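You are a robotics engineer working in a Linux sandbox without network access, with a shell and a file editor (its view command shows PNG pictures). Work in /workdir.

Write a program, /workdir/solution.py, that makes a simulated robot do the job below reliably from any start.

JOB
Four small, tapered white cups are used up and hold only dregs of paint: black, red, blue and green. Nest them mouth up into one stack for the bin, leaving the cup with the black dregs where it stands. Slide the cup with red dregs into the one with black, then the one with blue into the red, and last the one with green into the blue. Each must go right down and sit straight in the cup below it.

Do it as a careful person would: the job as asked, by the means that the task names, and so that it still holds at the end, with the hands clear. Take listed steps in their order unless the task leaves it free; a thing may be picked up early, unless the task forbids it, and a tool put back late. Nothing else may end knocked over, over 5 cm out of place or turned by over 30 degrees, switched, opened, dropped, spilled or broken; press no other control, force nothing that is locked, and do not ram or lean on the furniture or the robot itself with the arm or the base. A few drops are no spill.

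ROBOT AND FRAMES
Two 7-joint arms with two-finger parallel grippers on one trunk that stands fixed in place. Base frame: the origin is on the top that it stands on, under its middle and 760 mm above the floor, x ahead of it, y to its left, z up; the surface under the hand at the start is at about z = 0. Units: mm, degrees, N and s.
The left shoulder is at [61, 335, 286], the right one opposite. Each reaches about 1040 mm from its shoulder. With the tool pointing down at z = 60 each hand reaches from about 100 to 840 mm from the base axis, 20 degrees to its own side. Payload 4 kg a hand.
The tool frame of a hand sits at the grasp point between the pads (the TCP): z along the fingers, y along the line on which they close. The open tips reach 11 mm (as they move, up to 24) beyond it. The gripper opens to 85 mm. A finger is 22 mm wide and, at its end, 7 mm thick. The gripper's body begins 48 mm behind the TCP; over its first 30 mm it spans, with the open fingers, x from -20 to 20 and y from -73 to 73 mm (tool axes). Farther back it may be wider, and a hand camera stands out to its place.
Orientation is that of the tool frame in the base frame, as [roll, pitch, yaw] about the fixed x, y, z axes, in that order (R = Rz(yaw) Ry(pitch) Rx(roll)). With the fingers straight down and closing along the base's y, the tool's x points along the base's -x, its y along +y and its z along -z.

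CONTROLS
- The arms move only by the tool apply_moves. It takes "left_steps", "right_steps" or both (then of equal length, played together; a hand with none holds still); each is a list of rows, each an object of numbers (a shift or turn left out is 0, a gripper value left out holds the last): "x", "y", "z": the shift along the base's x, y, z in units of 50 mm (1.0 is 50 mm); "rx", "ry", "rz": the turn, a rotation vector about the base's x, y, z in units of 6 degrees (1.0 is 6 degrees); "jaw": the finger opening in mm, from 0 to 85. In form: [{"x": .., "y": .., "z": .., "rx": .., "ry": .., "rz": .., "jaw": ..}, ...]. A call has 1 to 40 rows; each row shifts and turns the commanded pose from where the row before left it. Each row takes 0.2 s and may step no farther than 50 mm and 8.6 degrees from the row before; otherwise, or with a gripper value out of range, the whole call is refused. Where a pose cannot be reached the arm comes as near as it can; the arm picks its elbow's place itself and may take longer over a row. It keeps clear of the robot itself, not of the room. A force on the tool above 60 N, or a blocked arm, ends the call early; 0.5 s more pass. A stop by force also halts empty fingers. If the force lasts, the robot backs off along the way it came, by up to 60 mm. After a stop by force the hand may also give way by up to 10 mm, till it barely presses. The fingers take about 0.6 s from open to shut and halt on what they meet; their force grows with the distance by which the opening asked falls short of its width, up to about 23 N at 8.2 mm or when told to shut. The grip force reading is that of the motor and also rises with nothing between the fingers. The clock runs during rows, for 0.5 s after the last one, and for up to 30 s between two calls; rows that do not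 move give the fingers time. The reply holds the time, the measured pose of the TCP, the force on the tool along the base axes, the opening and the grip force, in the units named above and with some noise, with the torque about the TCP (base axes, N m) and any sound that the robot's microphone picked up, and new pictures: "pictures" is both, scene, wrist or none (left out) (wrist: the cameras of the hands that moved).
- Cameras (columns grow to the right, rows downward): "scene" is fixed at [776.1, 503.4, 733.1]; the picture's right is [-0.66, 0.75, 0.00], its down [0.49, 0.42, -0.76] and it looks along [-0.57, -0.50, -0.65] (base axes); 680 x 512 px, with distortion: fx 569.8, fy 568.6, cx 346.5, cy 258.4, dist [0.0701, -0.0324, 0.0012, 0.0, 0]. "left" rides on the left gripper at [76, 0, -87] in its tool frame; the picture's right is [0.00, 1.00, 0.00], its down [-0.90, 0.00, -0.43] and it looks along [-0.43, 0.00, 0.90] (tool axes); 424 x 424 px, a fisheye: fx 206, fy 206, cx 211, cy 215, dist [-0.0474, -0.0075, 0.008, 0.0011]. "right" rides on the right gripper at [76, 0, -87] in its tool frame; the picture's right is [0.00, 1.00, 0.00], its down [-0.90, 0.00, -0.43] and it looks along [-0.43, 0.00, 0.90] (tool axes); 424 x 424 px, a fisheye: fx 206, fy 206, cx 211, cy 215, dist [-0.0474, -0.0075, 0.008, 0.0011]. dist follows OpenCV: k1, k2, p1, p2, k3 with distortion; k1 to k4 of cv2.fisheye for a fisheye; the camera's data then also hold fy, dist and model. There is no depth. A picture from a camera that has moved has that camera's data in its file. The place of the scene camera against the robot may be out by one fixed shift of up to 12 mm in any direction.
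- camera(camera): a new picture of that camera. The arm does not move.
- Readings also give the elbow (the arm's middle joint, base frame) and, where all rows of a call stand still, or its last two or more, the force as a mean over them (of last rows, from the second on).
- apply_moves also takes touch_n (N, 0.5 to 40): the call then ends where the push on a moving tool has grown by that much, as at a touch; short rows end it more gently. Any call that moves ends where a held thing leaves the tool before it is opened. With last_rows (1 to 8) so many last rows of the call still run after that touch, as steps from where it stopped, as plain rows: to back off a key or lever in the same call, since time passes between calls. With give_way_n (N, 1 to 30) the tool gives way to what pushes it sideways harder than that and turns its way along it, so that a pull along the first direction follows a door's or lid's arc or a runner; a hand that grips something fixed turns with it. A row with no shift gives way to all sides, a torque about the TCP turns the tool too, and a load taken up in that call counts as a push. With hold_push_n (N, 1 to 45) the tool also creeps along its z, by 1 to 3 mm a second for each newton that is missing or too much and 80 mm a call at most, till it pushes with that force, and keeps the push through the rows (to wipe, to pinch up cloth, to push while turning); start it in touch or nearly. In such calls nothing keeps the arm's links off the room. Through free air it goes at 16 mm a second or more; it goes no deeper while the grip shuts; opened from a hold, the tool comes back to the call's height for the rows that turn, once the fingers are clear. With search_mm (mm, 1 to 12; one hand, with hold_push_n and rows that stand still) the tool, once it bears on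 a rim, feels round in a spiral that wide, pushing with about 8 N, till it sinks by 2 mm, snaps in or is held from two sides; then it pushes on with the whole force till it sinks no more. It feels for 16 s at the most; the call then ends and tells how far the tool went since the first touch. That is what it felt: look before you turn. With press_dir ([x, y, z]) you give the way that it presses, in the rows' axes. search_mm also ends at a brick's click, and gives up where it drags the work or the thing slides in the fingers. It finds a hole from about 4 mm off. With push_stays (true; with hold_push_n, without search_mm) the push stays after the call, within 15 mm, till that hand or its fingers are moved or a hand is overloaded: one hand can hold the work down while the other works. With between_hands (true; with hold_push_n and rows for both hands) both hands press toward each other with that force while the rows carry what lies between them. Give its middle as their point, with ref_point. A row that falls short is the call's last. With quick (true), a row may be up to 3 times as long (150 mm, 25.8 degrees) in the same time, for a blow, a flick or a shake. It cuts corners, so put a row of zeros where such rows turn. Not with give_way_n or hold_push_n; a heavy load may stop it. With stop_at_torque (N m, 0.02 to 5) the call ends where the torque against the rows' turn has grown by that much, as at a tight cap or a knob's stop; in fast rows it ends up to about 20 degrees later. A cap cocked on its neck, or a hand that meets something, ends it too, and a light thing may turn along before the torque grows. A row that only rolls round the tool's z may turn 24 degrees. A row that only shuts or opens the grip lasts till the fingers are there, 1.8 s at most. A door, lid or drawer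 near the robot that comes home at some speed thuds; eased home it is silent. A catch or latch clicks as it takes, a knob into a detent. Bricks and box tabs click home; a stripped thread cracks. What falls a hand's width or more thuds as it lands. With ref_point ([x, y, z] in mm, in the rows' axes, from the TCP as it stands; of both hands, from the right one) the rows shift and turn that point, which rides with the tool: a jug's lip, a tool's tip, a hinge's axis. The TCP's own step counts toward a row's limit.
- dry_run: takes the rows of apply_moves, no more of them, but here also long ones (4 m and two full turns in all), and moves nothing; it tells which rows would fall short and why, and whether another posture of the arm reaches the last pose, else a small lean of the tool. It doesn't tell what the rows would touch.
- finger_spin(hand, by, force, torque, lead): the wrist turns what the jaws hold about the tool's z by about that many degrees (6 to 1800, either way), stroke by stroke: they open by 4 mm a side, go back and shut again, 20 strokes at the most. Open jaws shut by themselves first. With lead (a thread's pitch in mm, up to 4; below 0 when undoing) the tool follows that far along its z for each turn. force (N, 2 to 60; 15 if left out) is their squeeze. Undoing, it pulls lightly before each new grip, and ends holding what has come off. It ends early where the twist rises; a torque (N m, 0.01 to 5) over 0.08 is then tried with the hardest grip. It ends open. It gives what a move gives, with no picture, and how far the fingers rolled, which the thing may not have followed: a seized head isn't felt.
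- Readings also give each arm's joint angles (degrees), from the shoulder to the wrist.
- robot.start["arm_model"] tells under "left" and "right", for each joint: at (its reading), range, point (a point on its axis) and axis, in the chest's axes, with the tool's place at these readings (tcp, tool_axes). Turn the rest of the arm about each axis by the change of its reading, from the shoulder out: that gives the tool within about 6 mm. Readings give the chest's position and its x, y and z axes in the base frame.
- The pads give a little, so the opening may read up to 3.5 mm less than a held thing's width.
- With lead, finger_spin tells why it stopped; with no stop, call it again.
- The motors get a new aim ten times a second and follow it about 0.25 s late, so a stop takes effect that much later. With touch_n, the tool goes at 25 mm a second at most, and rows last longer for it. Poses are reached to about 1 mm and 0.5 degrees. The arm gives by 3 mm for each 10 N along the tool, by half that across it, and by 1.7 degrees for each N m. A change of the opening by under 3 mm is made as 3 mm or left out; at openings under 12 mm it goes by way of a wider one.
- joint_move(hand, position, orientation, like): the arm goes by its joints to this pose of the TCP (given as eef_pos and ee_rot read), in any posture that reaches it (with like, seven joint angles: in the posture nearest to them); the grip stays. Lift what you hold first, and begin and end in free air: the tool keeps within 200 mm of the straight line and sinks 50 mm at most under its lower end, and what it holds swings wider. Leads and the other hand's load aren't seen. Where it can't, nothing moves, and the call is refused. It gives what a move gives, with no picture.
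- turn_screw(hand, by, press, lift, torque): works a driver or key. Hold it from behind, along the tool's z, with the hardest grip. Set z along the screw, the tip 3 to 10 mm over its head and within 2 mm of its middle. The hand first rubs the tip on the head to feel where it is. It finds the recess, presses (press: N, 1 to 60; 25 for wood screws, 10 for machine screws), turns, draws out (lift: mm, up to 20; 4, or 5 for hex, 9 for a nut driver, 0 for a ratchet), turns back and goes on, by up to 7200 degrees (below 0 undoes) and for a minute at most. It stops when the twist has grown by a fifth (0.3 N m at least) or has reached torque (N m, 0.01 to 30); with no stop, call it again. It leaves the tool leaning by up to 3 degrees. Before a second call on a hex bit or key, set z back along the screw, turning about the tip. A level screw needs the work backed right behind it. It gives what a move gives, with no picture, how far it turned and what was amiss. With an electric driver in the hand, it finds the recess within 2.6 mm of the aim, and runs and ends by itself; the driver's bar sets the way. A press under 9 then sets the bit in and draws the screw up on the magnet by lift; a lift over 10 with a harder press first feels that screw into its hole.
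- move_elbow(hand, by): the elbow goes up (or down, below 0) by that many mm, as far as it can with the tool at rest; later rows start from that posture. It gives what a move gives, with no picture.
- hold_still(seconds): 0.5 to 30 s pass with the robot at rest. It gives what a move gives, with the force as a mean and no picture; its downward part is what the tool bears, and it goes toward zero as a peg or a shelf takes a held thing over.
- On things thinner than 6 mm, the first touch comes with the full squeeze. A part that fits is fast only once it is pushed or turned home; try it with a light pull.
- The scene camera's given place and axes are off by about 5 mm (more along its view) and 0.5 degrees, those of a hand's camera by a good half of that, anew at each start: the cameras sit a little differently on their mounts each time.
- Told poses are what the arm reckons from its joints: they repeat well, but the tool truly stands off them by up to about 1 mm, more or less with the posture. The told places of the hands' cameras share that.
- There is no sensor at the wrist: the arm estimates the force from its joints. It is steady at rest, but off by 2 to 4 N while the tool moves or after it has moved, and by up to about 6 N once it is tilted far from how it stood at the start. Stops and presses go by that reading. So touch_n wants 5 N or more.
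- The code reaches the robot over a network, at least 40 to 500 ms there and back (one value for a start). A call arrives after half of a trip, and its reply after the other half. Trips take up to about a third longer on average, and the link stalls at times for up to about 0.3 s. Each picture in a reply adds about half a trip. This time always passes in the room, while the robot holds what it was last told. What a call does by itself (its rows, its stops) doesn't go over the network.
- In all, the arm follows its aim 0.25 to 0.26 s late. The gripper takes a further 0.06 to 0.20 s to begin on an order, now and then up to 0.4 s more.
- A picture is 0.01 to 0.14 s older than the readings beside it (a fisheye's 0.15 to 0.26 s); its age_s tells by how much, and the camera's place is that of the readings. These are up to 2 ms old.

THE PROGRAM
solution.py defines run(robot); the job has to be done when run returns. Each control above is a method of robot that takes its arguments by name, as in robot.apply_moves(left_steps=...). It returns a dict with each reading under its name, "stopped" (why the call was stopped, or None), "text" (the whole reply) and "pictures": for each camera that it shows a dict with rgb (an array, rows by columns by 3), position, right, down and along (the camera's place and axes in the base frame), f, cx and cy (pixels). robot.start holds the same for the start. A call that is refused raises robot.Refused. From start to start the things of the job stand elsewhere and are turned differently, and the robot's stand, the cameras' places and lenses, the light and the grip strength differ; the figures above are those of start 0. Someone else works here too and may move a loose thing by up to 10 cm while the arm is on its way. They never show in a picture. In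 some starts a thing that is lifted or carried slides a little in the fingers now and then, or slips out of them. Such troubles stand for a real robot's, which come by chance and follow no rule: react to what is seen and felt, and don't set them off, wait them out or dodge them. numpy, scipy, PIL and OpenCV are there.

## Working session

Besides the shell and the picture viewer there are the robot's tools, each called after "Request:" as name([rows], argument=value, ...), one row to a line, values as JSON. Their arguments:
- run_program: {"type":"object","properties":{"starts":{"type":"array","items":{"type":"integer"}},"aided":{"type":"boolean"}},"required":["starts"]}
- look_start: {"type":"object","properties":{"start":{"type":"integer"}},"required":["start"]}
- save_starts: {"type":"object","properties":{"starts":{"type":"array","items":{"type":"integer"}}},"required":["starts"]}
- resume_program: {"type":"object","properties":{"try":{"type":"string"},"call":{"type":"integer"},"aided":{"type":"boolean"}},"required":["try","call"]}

Start 0 reads:
t: 0.0
left_eef_pos: [482.5, 448.6, 286.6]
left_ee_rot: [-180.0, 0.0, -180.0]
left_force: [0.0, 0.0, 0.0]
left_moment: [0.0, 0.0, 0.0]
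left_opening: 85.1
left_gripper_force: 0.1
left_joint angles: [9.5, 20.8, 36.3, 88.2, -12.5, 75.2, -151.8]
left_elbow: [212.0, 310.9, 677.9]
right_eef_pos: [452.8, -76.1, 339.4]
right_ee_rot: [-179.9, -0.1, -179.9]
right_force: [0.0, 0.0, 0.0]
right_moment: [0.0, 0.0, 0.0]
right_opening: 85.1
right_gripper_force: 0.1
right_joint angles: [19.8, 23.2, -20.7, 72.9, 8.0, 85.5, 140.6]
right_elbow: [216.0, -279.9, 673.0]
chest position: [-0.0, -0.1, 285.8]
chest axes: [[1.0, -0.0002, 0.0], [0.0002, 1.0, 0.0], [0.0, 0.0, 1.0]]
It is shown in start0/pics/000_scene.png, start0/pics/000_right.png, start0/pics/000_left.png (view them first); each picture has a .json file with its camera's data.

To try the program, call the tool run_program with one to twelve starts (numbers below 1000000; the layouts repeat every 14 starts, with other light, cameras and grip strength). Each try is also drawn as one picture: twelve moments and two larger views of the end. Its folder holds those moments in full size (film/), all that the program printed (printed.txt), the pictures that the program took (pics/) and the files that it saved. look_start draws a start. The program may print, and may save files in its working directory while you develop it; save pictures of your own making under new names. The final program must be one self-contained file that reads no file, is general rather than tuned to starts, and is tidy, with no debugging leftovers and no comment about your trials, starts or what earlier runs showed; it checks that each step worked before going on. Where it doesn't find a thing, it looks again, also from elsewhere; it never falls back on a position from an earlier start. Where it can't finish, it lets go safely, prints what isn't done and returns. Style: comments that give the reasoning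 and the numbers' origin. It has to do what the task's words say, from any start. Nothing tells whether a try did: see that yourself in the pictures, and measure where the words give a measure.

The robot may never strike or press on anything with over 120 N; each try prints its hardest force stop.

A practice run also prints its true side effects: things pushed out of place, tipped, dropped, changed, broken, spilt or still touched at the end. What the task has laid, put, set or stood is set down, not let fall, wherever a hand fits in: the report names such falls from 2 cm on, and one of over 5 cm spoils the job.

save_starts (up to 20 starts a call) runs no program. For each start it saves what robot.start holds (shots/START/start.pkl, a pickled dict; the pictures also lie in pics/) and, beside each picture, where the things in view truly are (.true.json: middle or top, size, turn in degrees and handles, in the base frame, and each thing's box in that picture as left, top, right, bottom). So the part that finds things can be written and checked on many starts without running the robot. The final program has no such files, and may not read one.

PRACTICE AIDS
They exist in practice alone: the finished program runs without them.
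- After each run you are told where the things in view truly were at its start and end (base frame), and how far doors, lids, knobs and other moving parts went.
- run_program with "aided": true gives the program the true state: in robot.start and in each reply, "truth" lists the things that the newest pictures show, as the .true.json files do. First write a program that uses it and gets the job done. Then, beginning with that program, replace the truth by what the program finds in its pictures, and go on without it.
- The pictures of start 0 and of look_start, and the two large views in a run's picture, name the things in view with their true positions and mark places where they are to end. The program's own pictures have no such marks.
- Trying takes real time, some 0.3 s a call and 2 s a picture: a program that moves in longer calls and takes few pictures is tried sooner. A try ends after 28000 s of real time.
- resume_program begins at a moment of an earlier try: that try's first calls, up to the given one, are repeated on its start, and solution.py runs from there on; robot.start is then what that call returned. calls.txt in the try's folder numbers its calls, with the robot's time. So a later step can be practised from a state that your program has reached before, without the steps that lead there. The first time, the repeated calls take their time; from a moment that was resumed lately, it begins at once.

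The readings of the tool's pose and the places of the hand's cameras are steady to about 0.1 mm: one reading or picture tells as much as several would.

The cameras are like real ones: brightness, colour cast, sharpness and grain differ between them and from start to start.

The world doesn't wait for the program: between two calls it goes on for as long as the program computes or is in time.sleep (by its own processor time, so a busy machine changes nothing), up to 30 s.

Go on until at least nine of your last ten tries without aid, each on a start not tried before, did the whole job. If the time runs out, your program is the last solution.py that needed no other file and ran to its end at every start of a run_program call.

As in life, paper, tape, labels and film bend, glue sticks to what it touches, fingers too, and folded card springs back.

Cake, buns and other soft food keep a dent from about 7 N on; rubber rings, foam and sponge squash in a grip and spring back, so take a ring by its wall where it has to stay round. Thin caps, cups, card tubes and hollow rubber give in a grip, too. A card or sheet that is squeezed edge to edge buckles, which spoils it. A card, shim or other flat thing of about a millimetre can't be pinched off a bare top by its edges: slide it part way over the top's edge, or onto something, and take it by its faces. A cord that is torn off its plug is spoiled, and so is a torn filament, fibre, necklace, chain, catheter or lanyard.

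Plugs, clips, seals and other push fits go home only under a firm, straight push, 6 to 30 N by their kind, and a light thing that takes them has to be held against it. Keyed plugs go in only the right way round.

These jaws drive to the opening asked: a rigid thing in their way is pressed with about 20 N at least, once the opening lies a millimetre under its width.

```bash
cd /workdir; ls -laR . | head -50; cat start0/pics/*.json; nproc; free -g; python3 -c "import cv2, scipy, numpy; print(cv2.__version__, scipy.__version__, numpy.__version__)"
```

```text
.:
total 16
drwxr-xr-x  4 agent agent 4096 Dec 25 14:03 .
drwxr-xr-x 22 root  root  4096 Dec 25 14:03 ..
drwxr-xr-x  2 agent agent 4096 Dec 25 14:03 pics
drwxr-xr-x  3 agent agent 4096 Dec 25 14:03 start0

./pics:
total 8
drwxr-xr-x 2 agent agent 4096 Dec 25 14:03 .
drwxr-xr-x 4 agent agent 4096 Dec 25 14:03 ..

./start0:
total 12
drwxr-xr-x 3 agent agent 4096 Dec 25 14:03 .
drwxr-xr-x 4 agent agent 4096 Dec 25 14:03 ..
drwxr-xr-x 2 agent agent 4096 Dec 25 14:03 pics

./start0/pics:
total 992
drwxr-xr-x 2 agent agent   4096 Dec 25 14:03 .
drwxr-xr-x 3 agent agent   4096 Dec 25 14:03 ..
-rw-r--r-- 1 agent agent    268 Jan  1  1970 000_left.json
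-rw-r--r-- 1 agent agent 232992 Jan  1  1970 000_left.png
-rw-r--r-- 1 agent agent    267 Jan  1  1970 000_right.json
-rw-r--r-- 1 agent agent 289202 Jan  1  1970 000_right.png
-rw-r--r-- 1 agent agent    268 Jan  1  1970 000_scene.json
-rw-r--r-- 1 agent agent 470293 Jan  1  1970 000_scene.png
{"position": [406.2, 448.2, 372.4], "right": [0.0019, 1.0, 0.0007], "down": [0.9031, -0.002, 0.4295], "along": [0.4295, -0.0003, -0.9031], "f": 206.0, "cx": 211.0, "cy": 215.0, "fy": 206.0, "dist": [-0.0474, -0.0075, 0.008, 0.0011], "model": "fisheye", "age_s": 0.207}{"position": [377.2, -75.6, 425.6], "right": [0.0001, 1.0, -0.0006], "down": [0.9039, 0.0001, 0.428], "along": [0.428, -0.0006, -0.9038], "f": 206.0, "cx": 211.0, "cy": 215.0, "fy": 206.0, "dist": [-0.0474, -0.0075, 0.008, 0.0011], "model": "fisheye", "age_s": 0.218}{"position": [776.1, 503.4, 733.1], "right": [-0.6567, 0.7542, 0.0], "down": [0.4881, 0.425, -0.7624], "along": [-0.575, -0.5006, -0.6472], "f": 569.8, "cx": 346.5, "cy": 258.4, "fy": 568.6, "dist": [0.0701, -0.0324, 0.0012, 0.0, 0], "model": "radial", "age_s": 0.099}2
               total        used        free      shared  buff/cache   available
Mem:               3           0           3           0           0           3
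Swap:              0           0           0
4.12.0 1.16.1 2.3.5
```

View /workdir/start0/pics/000_scene.png

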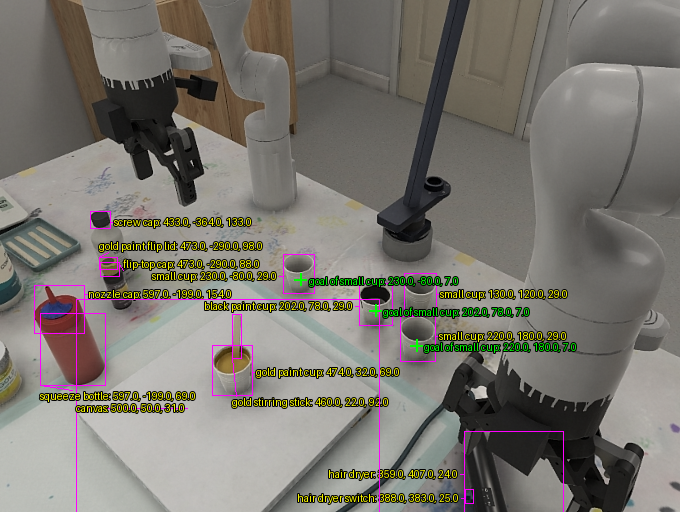

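View /workdir/start0/pics/000_right.png

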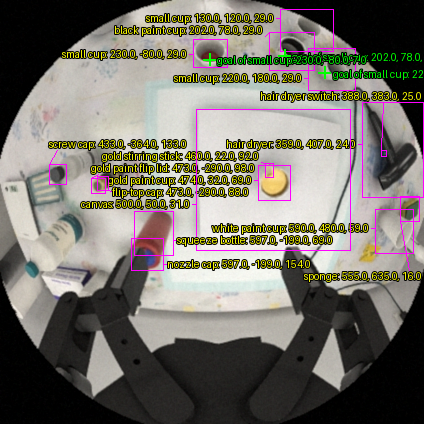

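View /workdir/start0/pics/000_left.png

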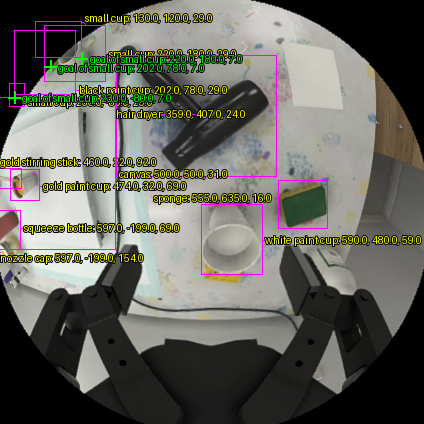

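Request:
save_starts(starts=[0,1,2,3,4,5,6,7,8,9,10,11,12,13,14,15,16,17,18,19])

```text
shots/0: start.pkl, pics/000_scene.true.json, pics/000_right.true.json, pics/000_left.true.json
shots/1: start.pkl, pics/000_scene.true.json, pics/000_right.true.json, pics/000_left.true.json
shots/2: start.pkl, pics/000_scene.true.json, pics/000_right.true.json, pics/000_left.true.json
shots/3: start.pkl, pics/000_scene.true.json, pics/000_right.true.json, pics/000_left.true.json
shots/4: start.pkl, pics/000_scene.true.json, pics/000_right.true.json, pics/000_left.true.json
shots/5: start.pkl, pics/000_scene.true.json, pics/000_right.true.json, pics/000_left.true.json
shots/6: start.pkl, pics/000_scene.true.json, pics/000_right.true.json, pics/000_left.true.json
shots/7: start.pkl, pics/000_scene.true.json, pics/000_right.true.json, pics/000_left.true.json
shots/8: start.pkl, pics/000_scene.true.json, pics/000_right.true.json, pics/000_left.true.json
shots/9: start.pkl, pics/000_scene.true.json, pics/000_right.true.json, pics/000_left.true.json
shots/10: start.pkl, pics/000_scene.true.json, pics/000_right.true.json, pics/000_left.true.json
shots/11: start.pkl, pics/000_scene.true.json, pics/000_right.true.json, pics/000_left.true.json
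shots/12: start.pkl, pics/000_scene.true.json, pics/000_right.true.json, pics/000_left.true.json
shots/13: start.pkl, pics/000_scene.true.json, pics/000_right.true.json, pics/000_left.true.json
shots/14: start.pkl, pics/000_scene.true.json, pics/000_right.true.json, pics/000_left.true.json
shots/15: start.pkl, pics/000_scene.true.json, pics/000_right.true.json, pics/000_left.true.json
shots/16: start.pkl, pics/000_scene.true.json, pics/000_right.true.json, pics/000_left.true.json
shots/17: start.pkl, pics/000_scene.true.json, pics/000_right.true.json, pics/000_left.true.json
shots/18: start.pkl, pics/000_scene.true.json, pics/000_right.true.json, pics/000_left.true.json
shots/19: start.pkl, pics/000_scene.true.json, pics/000_right.true.json, pics/000_left.true.json
```

```bash
cd /workdir; cat shots/0/pics/000_scene.true.json; echo; ls shots/0/pics; python3 -c "
import pickle
d=pickle.load(open('shots/0/start.pkl','rb'))
for k,v in d.items():
    if k=='pictures':
        for c,p in v.items(): print(c,{a:(b if a!='rgb' else b.shape) for a,b in p.items()})
    else: print(k,':',v)
"
```

```text
{"time_s": 0.0, "things": [{"name": "small cup", "centre": [230.0, -80.0, 29.0], "size": [54.0, 52.0, 58.0], "yaw": -90.0, "tilt": 0, "foot_top_z": [0.0, 58.0], "box": [283, 254, 314, 293]}, {"name": "black paint cup", "centre": [202.0, 78.0, 29.0], "size": [54.0, 52.0, 58.0], "yaw": 3.0, "tilt": 0, "foot_top_z": [0.0, 58.0], "box": [359, 283, 392, 325]}, {"name": "small cup", "centre": [220.0, 180.0, 29.0], "size": [54.0, 52.0, 58.0], "yaw": -90.0, "tilt": 0, "foot_top_z": [0.0, 58.0], "box": [400, 316, 435, 361]}, {"name": "small cup", "centre": [130.0, 120.0, 29.0], "size": [54.0, 52.0, 58.0], "yaw": -90.0, "tilt": 0, "foot_top_z": [0.0, 58.0], "box": [404, 273, 436, 315]}, {"name":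 "white paint cup", "centre": [590.0, 480.0, 59.0], "size": [89.0, 87.0, 118.0], "yaw": -90.0, "tilt": 0, "foot_top_z": [0.0, 118.0]}, {"name": "gold stirring stick", "centre": [460.0, 22.0, 92.0], "size": [114.0, 10.0, 2.0], "yaw": -145.0, "tilt": 56, "foot_top_z": [44.0, 140.0], "box": [232, 314, 241, 358]}, {"name": "hair dryer", "centre": [359.0, 407.0, 24.0], "size": [185.0, 206.0, 66.0], "yaw": -50.0, "tilt": 7, "foot_top_z": [-21.0, 70.0], "box": [464, 431, 563, 521]}, {"name": "nozzle cap", "centre": [597.0, -199.0, 154.0], "size": [61.0, 61.0, 61.0], "yaw": -90.0, "tilt": 0, "foot_top_z": [124.0, 185.0], "box": [34, 285, 84, 333]}, {"name": "hair dryer switch", "centre": [388.0, 383.0, 25.0], "handles": [[390.0, 380.0, 25.0]], "moves": "slides", "axis": [0.75, 0.64, 0.12], "now": -0.0, "shut_open": [0.0, 20.0], "box": [465, 489, 473, 503]}, {"name": "gold paint cup", "centre": [474.0, 32.0, 69.0], "size": [54.0, 52.0, 58.0], "yaw": -90.0, "tilt": 0, "foot_top_z": [40.0, 98.0], "box": [212, 345, 252, 395]}, {"name": "gold paint flip lid", "centre": [473.0, -290.0, 98.0], "handles": [[470.0, -275.0, 99.0]], "moves": "turns", "axis": [0.98, 0.21, 0.0], "pivot": [476.0, -304.0, 96.0], "now": -0.0, "shut_open": [0.0, 150.0], "box": [99, 257, 117, 269]}, {"name": "flip-top cap", "centre": [473.0, -290.0, 88.0], "size": [27.0, 27.0, 16.0], "yaw": -168.0, "tilt": 0, "foot_top_z": [80.0, 96.0], "box": [100, 262, 119, 276]}, {"name": "canvas", "centre": [500.0, 50.0, 31.0], "size": [305.0, 305.0, 17.0], "yaw": -90.0, "tilt": 0, "foot_top_z": [23.0, 40.0], "box": [76, 299, 379, 521]}, {"name": "squeeze bottle", "centre": [597.0, -199.0, 69.0], "size": [60.0, 60.0, 136.0], "yaw": -90.0, "tilt": 0, "foot_top_z": [1.0, 138.0], "box": [40, 313, 105, 385]}, {"name": "sponge", "centre":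 [555.0, 635.0, 16.0], "corners": [[599.0, 603.0, 3.0], [568.0, 687.0, 3.0], [512.0, 667.0, 17.0], [542.0, 583.0, 29.0]], "top_z": 32.0}, {"name": "screw cap", "centre": [433.0, -364.0, 133.0], "size": [28.0, 28.0, 18.0], "yaw": -162.0, "tilt": 0, "foot_top_z": [124.0, 142.0], "box": [90, 211, 110, 228]}]}
000_left.json
000_left.png
000_left.true.json
000_right.json
000_right.png
000_right.true.json
000_scene.json
000_scene.png
000_scene.true.json
stopped : None
text : t: 0.0
left_eef_pos: [482.5, 448.6, 286.6]
left_ee_rot: [-180.0, 0.0, -180.0]
left_force: [0.0, 0.0, 0.0]
left_moment: [0.0, 0.0, 0.0]
left_opening: 85.1
left_gripper_force: 0.1
left_joint angles: [9.5, 20.8, 36.3, 88.2, -12.5, 75.2, -151.8]
left_elbow: [212.0, 310.9, 677.9]
right_eef_pos: [452.8, -76.1, 339.4]
right_ee_rot: [-179.9, -0.1, -179.9]
right_force: [0.0, 0.0, 0.0]
right_moment: [0.0, 0.0, 0.0]
right_opening: 85.1
right_gripper_force: 0.1
right_joint angles: [19.8, 23.2, -20.7, 72.9, 8.0, 85.5, 140.6]
right_elbow: [216.0, -279.9, 673.0]
chest position: [-0.0, -0.1, 285.8]
chest axes: [[1.0, -0.0002, 0.0], [0.0002, 1.0, 0.0], [0.0, 0.0, 1.0]]
t : 0.0
left_eef_pos : [482.5, 448.6, 286.6]
left_ee_rot : [-180.0, 0.0, -180.0]
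left_force : [0.0, 0.0, 0.0]
left_moment : [0.0, 0.0, 0.0]
left_opening : 85.1
left_gripper_force : 0.1
left_joint angles : [9.5, 20.8, 36.3, 88.2, -12.5, 75.2, -151.8]
left_elbow : [212.0, 310.9, 677.9]
right_eef_pos : [452.8, -76.1, 339.4]
right_ee_rot : [-179.9, -0.1, -179.9]
right_force : [0.0, 0.0, 0.0]
right_moment : [0.0, 0.0, 0.0]
right_opening : 85.1
right_gripper_force : 0.1
right_joint angles : [19.8, 23.2, -20.7, 72.9, 8.0, 85.5, 140.6]
right_elbow : [216.0, -279.9, 673.0]
chest position : [-0.0, -0.1, 285.8]
chest axes : [[1.0, -0.0002, 0.0], [0.0002, 1.0, 0.0], [0.0, 0.0, 1.0]]
scene {'position': array([776.1, 503.4, 733.1]), 'right': array([-0.6567,  0.7542,  0.    ]), 'down': array([ 0.4881,  0.425 , -0.7624]), 'along': array([-0.575 , -0.5006, -0.6472]), 'f': 569.8, 'cx': 346.5, 'cy': 258.4, 'fy': 568.6, 'dist': array([ 0.0701, -0.0324,  0.0012,  0.    ,  0.    ]), 'model': 'radial', 'age_s': 0.099, 'rgb': (512, 680, 3)}
right {'position': array([377.2, -75.6, 425.6]), 'right': array([ 1.e-04,  1.e+00, -6.e-04]), 'down': array([9.039e-01, 1.000e-04, 4.280e-01]), 'along': array([ 4.280e-01, -6.000e-04, -9.038e-01]), 'f': 206.0, 'cx': 211.0, 'cy': 215.0, 'fy': 206.0, 'dist': array([-0.0474, -0.0075,  0.008 ,  0.0011]), 'model': 'fisheye', 'age_s': 0.218, 'rgb': (424, 424, 3)}
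left {'position': array([406.2, 448.2, 372.4]), 'right': array([1.9e-03, 1.0e+00, 7.0e-04]), 'down': array([ 0.9031, -0.002 ,  0.4295]), 'along': array([ 4.295e-01, -3.000e-04, -9.031e-01]), 'f': 206.0, 'cx': 211.0, 'cy': 215.0, 'fy': 206.0, 'dist': array([-0.0474, -0.0075,  0.008 ,  0.0011]), 'model': 'fisheye', 'age_s': 0.207, 'rgb': (424, 424, 3)}
arm_model : {'left': {'at': [9.54, 20.77, 36.28, 88.16, -12.55, 75.19, -151.84], 'range': [[-175.0, 175.0], [-126.0, 126.0], [-175.0, 175.0], [2.0, 145.0], [-175.0, 175.0], [-117.0, 117.0], [-175.0, 175.0]], 'point': [[60.0, 330.0, -128.3], [60.9, 335.3, 0.0], [135.5, 329.2, 196.7], [211.7, 311.2, 392.1], [392.0, 400.7, 337.5], [482.3, 448.9, 310.4], [482.4, 448.7, 143.0]], 'axis': [[0.0, 0.0, -1.0], [0.1658, 0.9862, 0.0], [0.3497, -0.0588, 0.935], [-0.412, 0.8867, 0.2098], [0.8522, 0.4565, -0.2557], [-0.4722, 0.8815, -0.0002], [0.0, -0.0002, -1.0]], 'slides': [False, False, False, False, False, False, False], 'tcp': [482.4, 448.7, 0.9], 'tool_axes': [[-1.0, -0.0003, 0.0], [-0.0003, 1.0, -0.0002], [0.0, -0.0002, -1.0]]}, 'right': {'at': [19.75, 23.19, -20.68, 72.85, 8.02, 85.48, 140.57], 'range': [[-175.0, 175.0], [-126.0, 126.0], [-175.0, 175.0], [2.0, 145.0], [-175.0, 175.0], [-117.0, 117.0], [-175.0, 175.0]], 'point': [[60.0, -330.0, -128.3], [61.8, -335.1, 0.0], [141.9, -313.1, 193.4], [216.0, -280.2, 387.7], [372.2, -143.0, 371.7], [453.5, -75.6, 363.1], [453.1, -75.7, 195.6]], 'axis': [[0.0, 0.0, 1.0], [-0.3379, 0.9412, 0.0], [-0.3706, -0.1331, -0.9192], [-0.6217, 0.7708, 0.1391], [-0.7686, -0.6345, 0.081], [-0.6366, 0.7712, 0.0001], [0.0018, 0.0014, 1.0]], 'slides': [False, False, False, False, False, False, False], 'tcp': [452.8, -75.9, 53.6], 'tool_axes': [[-1.0, -0.002, 0.0018], [-0.002, 1.0, -0.0014], [-0.0018, -0.0014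, -1.0]]}}
```

```bash
cd /workdir; mkdir -p dev; cat > dev/list.py <<'E'
import json,pickle,numpy as np,cv2
for s in range(20):
    t=json.load(open(f'shots/{s}/pics/000_scene.true.json'))
    d=pickle.load(open(f'shots/{s}/start.pkl','rb'))
    print(s, d['left_eef_pos'],d['right_eef_pos'],d['pictures']['scene']['position'],d['chest position'])
    for th in t['things']:
        if 'cup' in th['name'] : print('    ',th['name'],th['centre'],th.get('size'),th.get('yaw'), 'box' in th)
    print('     others:',[(th['name'],th['centre']) for th in t['things'] if 'cup' not in th['name'] and 'cap' not in th['name'] and 'lid' not in th['name'] and 'switch' not in th['name']])
ims=[pickle.load(open(f'shots/{s}/start.pkl','rb'))['pictures']['scene']['rgb'] for s in range(16)]
for k in range(4):
    a=ims[4*k:4*k+4]
    cv2.imwrite(f'dev/m{k}.png',np.vstack([np.hstack(a[:2]),np.hstack(a[2:])])[:,:,::-1])
E
python3 dev/list.py
```

```text
0 [482.5, 448.6, 286.6] [452.8, -76.1, 339.4] [776.1 503.4 733.1] [-0.0, -0.1, 285.8]
     small cup [230.0, -80.0, 29.0] [54.0, 52.0, 58.0] -90.0 True
     black paint cup [202.0, 78.0, 29.0] [54.0, 52.0, 58.0] 3.0 True
     small cup [220.0, 180.0, 29.0] [54.0, 52.0, 58.0] -90.0 True
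     small cup [130.0, 120.0, 29.0] [54.0, 52.0, 58.0] -90.0 True
     white paint cup [590.0, 480.0, 59.0] [89.0, 87.0, 118.0] -90.0 False
     gold paint cup [474.0, 32.0, 69.0] [54.0, 52.0, 58.0] -90.0 True
     others: [('gold stirring stick', [460.0, 22.0, 92.0]), ('hair dryer', [359.0, 407.0, 24.0]), ('canvas', [500.0, 50.0, 31.0]), ('squeeze bottle', [597.0, -199.0, 69.0]), ('sponge', [555.0, 635.0, 16.0])]
1 [367.6, 276.5, 343.0] [443.8, -121.2, 303.1] [-595.   625.7  774.7] [0.2, 0.0, 285.9]
     small cup [216.0, -122.0, 29.0] [54.0, 52.0, 58.0] 38.0 True
     black paint cup [166.0, -3.0, 29.0] [54.0, 52.0, 58.0] 172.0 True
     small cup [200.0, 176.0, 29.0] [54.0, 52.0, 58.0] 91.0 True
     small cup [103.0, 78.0, 29.0] [54.0, 52.0, 58.0] -157.0 True
     gold paint cup [474.0, -18.0, 69.0] [54.0, 52.0, 58.0] -90.0 True
     others: [('gold stirring stick', [460.0, -28.0, 92.0]), ('riser block', [377.0, -124.0, 12.0]), ('canvas', [500.0, 0.0, 31.0]), ('squeeze bottle', [597.0, -249.0, 69.0]), ('hair dryer', [359.0, 357.0, 24.0]), ('metallic gold paint bottle', [473.0, -340.0, 46.0])]
2 [408.3, 211.9, 378.5] [363.9, -97.9, 363.4] [-116.9 -322.6  843.4] [-0.1, -0.0, 285.7]
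     small cup [237.0, -144.0, 29.0] [54.0, 52.0, 58.0] 176.0 True
     black paint cup [198.0, -3.0, 29.0] [54.0, 52.0, 58.0] 104.0 True
     small cup [197.0, 142.0, 29.0] [54.0, 52.0, 58.0] -171.0 True
     small cup [102.0, 80.0, 29.0] [54.0, 52.0, 58.0] 31.0 True
     gold paint cup [474.0, -18.0, 69.0] [54.0, 52.0, 58.0] -90.0 True
     others: [('gold stirring stick', [460.0, -28.0, 92.0]), ('riser block', [377.0, -124.0, 12.0]), ('canvas', [500.0, 0.0, 31.0]), ('riser block', [377.0, 123.0, 12.0]), ('hair dryer', [359.0, 357.0, 24.0]), ('squeeze bottle', [597.0, -249.0, 69.0])]
3 [485.7, 244.1, 294.7] [425.1, -176.8, 321.3] [ -33.  -415.4  809.9] [-0.1, -0.2, 285.8]
     small cup [229.0, -149.0, 29.0] [54.0, 52.0, 58.0] -15.0 True
     black paint cup [195.0, 3.0, 29.0] [54.0, 52.0, 58.0] -37.0 True
     small cup [216.0, 139.0, 29.0] [54.0, 52.0, 58.0] -36.0 True
     small cup [102.0, 37.0, 29.0] [54.0, 52.0, 58.0] -56.0 True
     gold paint cup [474.0, -18.0, 69.0] [54.0, 52.0, 58.0] -90.0 True
     white paint cup [590.0, 430.0, 59.0] [89.0, 87.0, 118.0] -90.0 True
     others: [('gold stirring stick', [460.0, -27.0, 92.0]), ('riser block', [377.0, -124.0, 12.0]), ('hair dryer', [359.0, 357.0, 24.0]), ('squeeze bottle', [597.0, -248.0, 69.0]), ('riser block', [377.0, 123.0, 12.0])]
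4 [489.8, 235.3, 270.6] [365.4, -89.6, 342.8] [ -85.8 -421.1  728. ] [0.1, -0.2, 285.8]
     small cup [222.0, -100.0, 29.0] [54.0, 52.0, 58.0] -135.0 True
     black paint cup [220.0, 0.0, 29.0] [54.0, 52.0, 58.0] -90.0 True
     small cup [207.0, 145.0, 29.0] [54.0, 52.0, 58.0] 95.0 True
     small cup [139.0, 26.0, 29.0] [54.0, 52.0, 58.0] 93.0 True
     gold paint cup [474.0, -18.0, 69.0] [54.0, 52.0, 58.0] -90.0 False
     white paint cup [590.0, 430.0, 59.0] [89.0, 87.0, 118.0] -90.0 True
     others: [('gold stirring stick', [460.0, -28.0, 92.0]), ('riser block', [377.0, 123.0, 12.0]), ('hair dryer', [359.0, 357.0, 24.0]), ('canvas', [500.0, 0.0, 31.0]), ('hair dryer cord', [699.0, 329.0, 17.0]), ('absorbent pad', [556.0, 1.0, 1.0])]
5 [470.0, 273.3, 341.3] [435.6, -146.6, 282.6] [ -16.1 -384.7  834.3] [-0.1, 0.0, 285.8]
     small cup [230.0, -130.0, 29.0] [54.0, 52.0, 58.0] -90.0 True
     black paint cup [202.0, 38.0, 29.0] [54.0, 52.0, 58.0] 95.0 True
     small cup [238.0, 162.0, 29.0] [54.0, 52.0, 58.0] -95.0 True
     small cup [122.0, 55.0, 29.0] [54.0, 52.0, 58.0] 112.0 True
     gold paint cup [474.0, -18.0, 69.0] [54.0, 52.0, 58.0] -90.0 True
     others: [('gold stirring stick', [460.0, -27.0, 92.0]), ('riser block', [377.0, -124.0, 12.0]), ('squeeze bottle', [597.0, -248.0, 69.0]), ('canvas', [500.0, 0.0, 31.0]), ('metallic gold paint bottle', [473.0, -340.0, 46.0]), ('absorbent pad', [556.0, 1.0, 1.0])]
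6 [421.6, 342.8, 275.9] [375.6, -28.2, 323.2] [772.5 334.3 680.9] [0.1, 0.0, 285.6]
     small cup [230.0, -80.0, 29.0] [54.0, 52.0, 58.0] -90.0 True
     black paint cup [206.0, 76.0, 29.0] [54.0, 52.0, 58.0] 141.0 True
     small cup [235.0, 201.0, 29.0] [54.0, 52.0, 58.0] 171.0 True
     small cup [130.0, 120.0, 29.0] [54.0, 52.0, 58.0] -90.0 True
     gold paint cup [474.0, 32.0, 69.0] [54.0, 52.0, 58.0] -90.0 True
     white paint cup [590.0, 480.0, 59.0] [89.0, 87.0, 118.0] -90.0 False
     others: [('gold stirring stick', [460.0, 22.0, 92.0]), ('hair dryer', [359.0, 407.0, 24.0]), ('canvas', [500.0, 50.0, 31.0]), ('absorbent pad', [556.0, 51.0, 1.0]), ('squeeze bottle', [597.0, -199.0, 69.0]), ('hair dryer cord', [699.0, 379.0, 17.0])]
7 [426.1, 336.7, 289.4] [371.7, -58.4, 323.4] [-402.3  404.8  632.1] [-0.1, 0.2, 285.9]
     small cup [224.0, -98.0, 29.0] [54.0, 52.0, 58.0] 36.0 True
     black paint cup [220.0, 50.0, 29.0] [54.0, 52.0, 58.0] -90.0 True
     small cup [186.0, 189.0, 29.0] [54.0, 52.0, 58.0] -139.0 True
     small cup [115.0, 74.0, 29.0] [54.0, 52.0, 58.0] -93.0 True
     gold paint cup [474.0, 32.0, 69.0] [54.0, 52.0, 58.0] -90.0 True
     white paint cup [590.0, 480.0, 59.0] [89.0, 87.0, 118.0] -90.0 True
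     others: [('gold stirring stick', [460.0, 23.0, 92.0]), ('hair dryer', [359.0, 407.0, 24.0]), ('riser block', [377.0, -74.0, 12.0]), ('riser block', [377.0, 173.0, 12.0]), ('canvas', [500.0, 50.0, 31.0]), ('squeeze bottle', [597.0, -198.0, 69.0])]
8 [496.8, 219.5, 311.9] [429.6, -163.3, 336.6] [686.6  79.6 841.2] [0.0, 0.1, 285.8]
     small cup [229.0, -104.0, 29.0] [54.0, 52.0, 58.0] 82.0 True
     black paint cup [186.0, -2.0, 29.0] [54.0, 52.0, 58.0] 175.0 True
     small cup [193.0, 153.0, 29.0] [54.0, 52.0, 58.0] -42.0 True
     small cup [99.0, 22.0, 29.0] [54.0, 52.0, 58.0] -3.0 True
     gold paint cup [474.0, -18.0, 69.0] [54.0, 52.0, 58.0] -90.0 True
     white paint cup [590.0, 430.0, 59.0] [89.0, 87.0, 118.0] -90.0 False
     others: [('gold stirring stick', [460.0, -28.0, 92.0]), ('squeeze bottle', [597.0, -249.0, 69.0]), ('hair dryer', [359.0, 357.0, 24.0]), ('metallic gold paint bottle', [473.0, -340.0, 46.0]), ('canvas', [500.0, 0.0, 31.0])]
9 [489.2, 237.1, 317.4] [433.3, -155.7, 322.8] [-140.3 -458.8  704.9] [-0.0, -0.0, 285.8]
     small cup [230.0, -130.0, 29.0] [54.0, 52.0, 58.0] -90.0 True
     black paint cup [233.0, 3.0, 29.0] [54.0, 52.0, 58.0] -135.0 True
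     small cup [192.0, 145.0, 29.0] [54.0, 52.0, 58.0] 117.0 True
     small cup [134.0, 39.0, 29.0] [54.0, 52.0, 58.0] 40.0 True
     gold paint cup [474.0, -18.0, 69.0] [54.0, 52.0, 58.0] -90.0 True
     white paint cup [590.0, 430.0, 59.0] [89.0, 87.0, 118.0] -90.0 True
     others: [('gold stirring stick', [460.0, -28.0, 92.0]), ('riser block', [377.0, -124.0, 12.0]), ('squeeze bottle', [597.0, -249.0, 69.0]), ('canvas', [500.0, 0.0, 31.0]), ('metallic gold paint bottle', [473.0, -340.0, 46.0])]
10 [441.6, 127.5, 336.3] [352.6, -294.8, 346.0] [ 790.6 -313.4  673. ] [-0.0, 0.0, 285.8]
     small cup [222.0, -233.0, 29.0] [54.0, 52.0, 58.0] -39.0 True
     black paint cup [207.0, -23.0, 29.0] [54.0, 52.0, 58.0] 107.0 True
     small cup [188.0, 111.0, 29.0] [54.0, 52.0, 58.0] -91.0 True
     small cup [130.0, 20.0, 29.0] [54.0, 52.0, 58.0] -90.0 True
     gold paint cup [474.0, -68.0, 69.0] [54.0, 52.0, 58.0] -90.0 True
     others: [('gold stirring stick', [460.0, -77.0, 92.0]), ('metallic gold paint bottle', [473.0, -390.0, 46.0]), ('silicone oil bottle', [433.0, -464.0, 70.0]), ('canvas', [500.0, -50.0, 31.0]), ('squeeze bottle', [597.0, -298.0, 69.0]), ('hair dryer', [359.0, 307.0, 24.0])]
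11 [500.3, 377.8, 271.0] [451.7, -83.2, 323.1] [788.  144.  807.5] [0.1, 0.1, 285.8]
     small cup [230.0, -80.0, 29.0] [54.0, 52.0, 58.0] -90.0 True
     black paint cup [181.0, 32.0, 29.0] [54.0, 52.0, 58.0] -131.0 True
     small cup [220.0, 180.0, 29.0] [54.0, 52.0, 58.0] -90.0 True
     small cup [130.0, 120.0, 29.0] [54.0, 52.0, 58.0] -90.0 True
     white paint cup [590.0, 480.0, 59.0] [89.0, 87.0, 118.0] -90.0 False
     gold paint cup [474.0, 32.0, 69.0] [54.0, 52.0, 58.0] -90.0 True
     others: [('gold stirring stick', [460.0, 22.0, 92.0]), ('hair dryer', [359.0, 407.0, 24.0]), ('squeeze bottle', [597.0, -199.0, 69.0]), ('canvas', [500.0, 50.0, 31.0]), ('hair dryer cord', [699.0, 379.0, 17.0])]
12 [481.9, 464.3, 293.5] [454.3, -70.6, 270.2] [ 671.1 -764.4  814. ] [-0.2, 0.0, 285.9]
     small cup [239.0, -76.0, 29.0] [54.0, 52.0, 58.0] -86.0 True
     black paint cup [221.0, 40.0, 29.0] [54.0, 52.0, 58.0] -103.0 True
     small cup [220.0, 180.0, 29.0] [54.0, 52.0, 58.0] -90.0 True
     small cup [146.0, 107.0, 29.0] [54.0, 52.0, 58.0] -172.0 True
     gold paint cup [474.0, 32.0, 69.0] [54.0, 52.0, 58.0] -90.0 True
     white paint cup [590.0, 480.0, 59.0] [89.0, 87.0, 118.0] -90.0 True
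     others: [('gold stirring stick', [460.0, 22.0, 92.0]), ('riser block', [377.0, -74.0, 12.0]), ('canvas', [500.0, 50.0, 31.0]), ('hair dryer', [359.0, 407.0, 24.0]), ('squeeze bottle', [597.0, -199.0, 69.0]), ('absorbent pad', [556.0, 51.0, 1.0])]
13 [430.3, 159.3, 292.6] [433.4, -151.8, 273.9] [-161.4 -386.7  742.6] [0.1, -0.0, 285.8]
     small cup [230.0, -130.0, 29.0] [54.0, 52.0, 58.0] -90.0 True
     black paint cup [176.0, -15.0, 29.0] [54.0, 52.0, 58.0] 153.0 True
     small cup [220.0, 130.0, 29.0] [54.0, 52.0, 58.0] -90.0 True
     small cup [143.0, 66.0, 29.0] [54.0, 52.0, 58.0] -18.0 True
     gold paint cup [474.0, -18.0, 69.0] [54.0, 52.0, 58.0] -90.0 True
     others: [('gold stirring stick', [460.0, -28.0, 92.0]), ('riser block', [377.0, -124.0, 12.0]), ('squeeze bottle', [597.0, -249.0, 69.0]), ('riser block', [377.0, 123.0, 12.0]), ('canvas', [500.0, 0.0, 31.0]), ('metallic gold paint bottle', [473.0, -340.0, 46.0])]
14 [472.9, 426.2, 280.2] [452.6, -82.8, 284.5] [203.9 809.  688.6] [-0.1, -0.0, 285.8]
     small cup [230.0, -80.0, 29.0] [54.0, 52.0, 58.0] -90.0 True
     black paint cup [202.0, 78.0, 29.0] [54.0, 52.0, 58.0] 3.0 True
     small cup [220.0, 180.0, 29.0] [54.0, 52.0, 58.0] -90.0 True
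     small cup [130.0, 120.0, 29.0] [54.0, 52.0, 58.0] -90.0 True
     gold paint cup [474.0, 32.0, 69.0] [54.0, 52.0, 58.0] -90.0 True
     white paint cup [590.0, 480.0, 59.0] [89.0, 87.0, 118.0] -90.0 True
     others: [('gold stirring stick', [460.0, 22.0, 92.0]), ('hair dryer', [359.0, 407.0, 24.0]), ('canvas', [500.0, 50.0, 31.0]), ('squeeze bottle', [597.0, -199.0, 69.0]), ('metallic gold paint bottle', [473.0, -290.0, 46.0])]
15 [385.0, 251.3, 359.9] [447.1, -103.8, 306.9] [-296.4  370.7  700.1] [0.1, -0.0, 286.0]
     small cup [216.0, -122.0, 29.0] [54.0, 52.0, 58.0] 38.0 True
     black paint cup [166.0, -3.0, 29.0] [54.0, 52.0, 58.0] 172.0 True
     small cup [200.0, 176.0, 29.0] [54.0, 52.0, 58.0] 91.0 True
     small cup [103.0, 78.0, 29.0] [54.0, 52.0, 58.0] -157.0 True
     gold paint cup [474.0, -18.0, 69.0] [54.0, 52.0, 58.0] -90.0 True
     others: [('gold stirring stick', [460.0, -28.0, 92.0]), ('canvas', [500.0, 0.0, 31.0]), ('riser block', [377.0, -124.0, 12.0]), ('squeeze bottle', [597.0, -249.0, 69.0]), ('absorbent pad', [556.0, 1.0, 1.0]), ('metallic gold paint bottle', [473.0, -340.0, 46.0])]
16 [418.7, 191.1, 340.8] [495.1, -223.3, 275.6] [729.9  66.8 800.6] [-0.0, 0.0, 285.7]
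     small cup [237.0, -144.0, 29.0] [54.0, 52.0, 58.0] 176.0 True
     black paint cup [198.0, -3.0, 29.0] [54.0, 52.0, 58.0] 104.0 True
     small cup [197.0, 142.0, 29.0] [54.0, 52.0, 58.0] -171.0 True
     small cup [102.0, 80.0, 29.0] [54.0, 52.0, 58.0] 31.0 True
     gold paint cup [474.0, -18.0, 69.0] [54.0, 52.0, 58.0] -90.0 False
     others: [('squeeze bottle', [597.0, -249.0, 69.0]), ('metallic gold paint bottle', [473.0, -340.0, 46.0]), ('gold stirring stick', [460.0, -28.0, 92.0]), ('silicone oil bottle', [433.0, -414.0, 70.0]), ('canvas', [500.0, 0.0, 31.0])]
17 [400.9, 225.1, 363.4] [360.4, -107.3, 371.2] [-314.4  472.3  612.7] [-0.1, -0.0, 285.9]
     small cup [229.0, -149.0, 29.0] [54.0, 52.0, 58.0] -15.0 True
     black paint cup [195.0, 3.0, 29.0] [54.0, 52.0, 58.0] -37.0 True
     small cup [216.0, 139.0, 29.0] [54.0, 52.0, 58.0] -36.0 True
     small cup [102.0, 37.0, 29.0] [54.0, 52.0, 58.0] -56.0 True
     gold paint cup [474.0, -18.0, 69.0] [54.0, 52.0, 58.0] -90.0 True
     white paint cup [590.0, 430.0, 59.0] [89.0, 87.0, 118.0] -90.0 False
     others: [('gold stirring stick', [460.0, -28.0, 92.0]), ('riser block', [377.0, -124.0, 12.0]), ('hair dryer', [359.0, 357.0, 24.0]), ('canvas', [500.0, 0.0, 31.0]), ('squeeze bottle', [597.0, -249.0, 69.0]), ('metallic gold paint bottle', [473.0, -340.0, 46.0])]
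18 [423.8, 178.7, 316.5] [445.5, -114.3, 316.6] [ 515.6 -473.1  653.2] [-0.1, 0.0, 285.8]
     small cup [222.0, -100.0, 29.0] [54.0, 52.0, 58.0] -135.0 True
     black paint cup [220.0, 0.0, 29.0] [54.0, 52.0, 58.0] -90.0 True
     small cup [207.0, 145.0, 29.0] [54.0, 52.0, 58.0] 95.0 True
     small cup [139.0, 26.0, 29.0] [54.0, 52.0, 58.0] 93.0 True
     gold paint cup [474.0, -18.0, 69.0] [54.0, 52.0, 58.0] -90.0 True
     others: [('gold stirring stick', [460.0, -27.0, 92.0]), ('canvas', [500.0, 0.0, 31.0]), ('squeeze bottle', [597.0, -248.0, 69.0]), ('absorbent pad', [556.0, 1.0, 1.0]), ('metallic gold paint bottle', [473.0, -340.0, 46.0]), ('hair dryer', [359.0, 357.0, 24.0])]
19 [374.4, 267.0, 345.1] [427.7, -169.0, 362.2] [-141.7 -415.   756.3] [-0.2, -0.0, 285.8]
     small cup [230.0, -130.0, 29.0] [54.0, 52.0, 58.0] -90.0 True
     black paint cup [202.0, 38.0, 29.0] [54.0, 52.0, 58.0] 95.0 True
     small cup [238.0, 162.0, 29.0] [54.0, 52.0, 58.0] -95.0 True
     small cup [122.0, 55.0, 29.0] [54.0, 52.0, 58.0] 112.0 True
     gold paint cup [474.0, -18.0, 69.0] [54.0, 52.0, 58.0] -90.0 True
     others: [('gold stirring stick', [460.0, -28.0, 92.0]), ('hair dryer', [359.0, 357.0, 24.0]), ('squeeze bottle', [597.0, -249.0, 69.0]), ('riser block', [377.0, -124.0, 12.0]), ('riser block', [377.0, 123.0, 12.0]), ('metallic gold paint bottle', [473.0, -340.0, 46.0])]
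```

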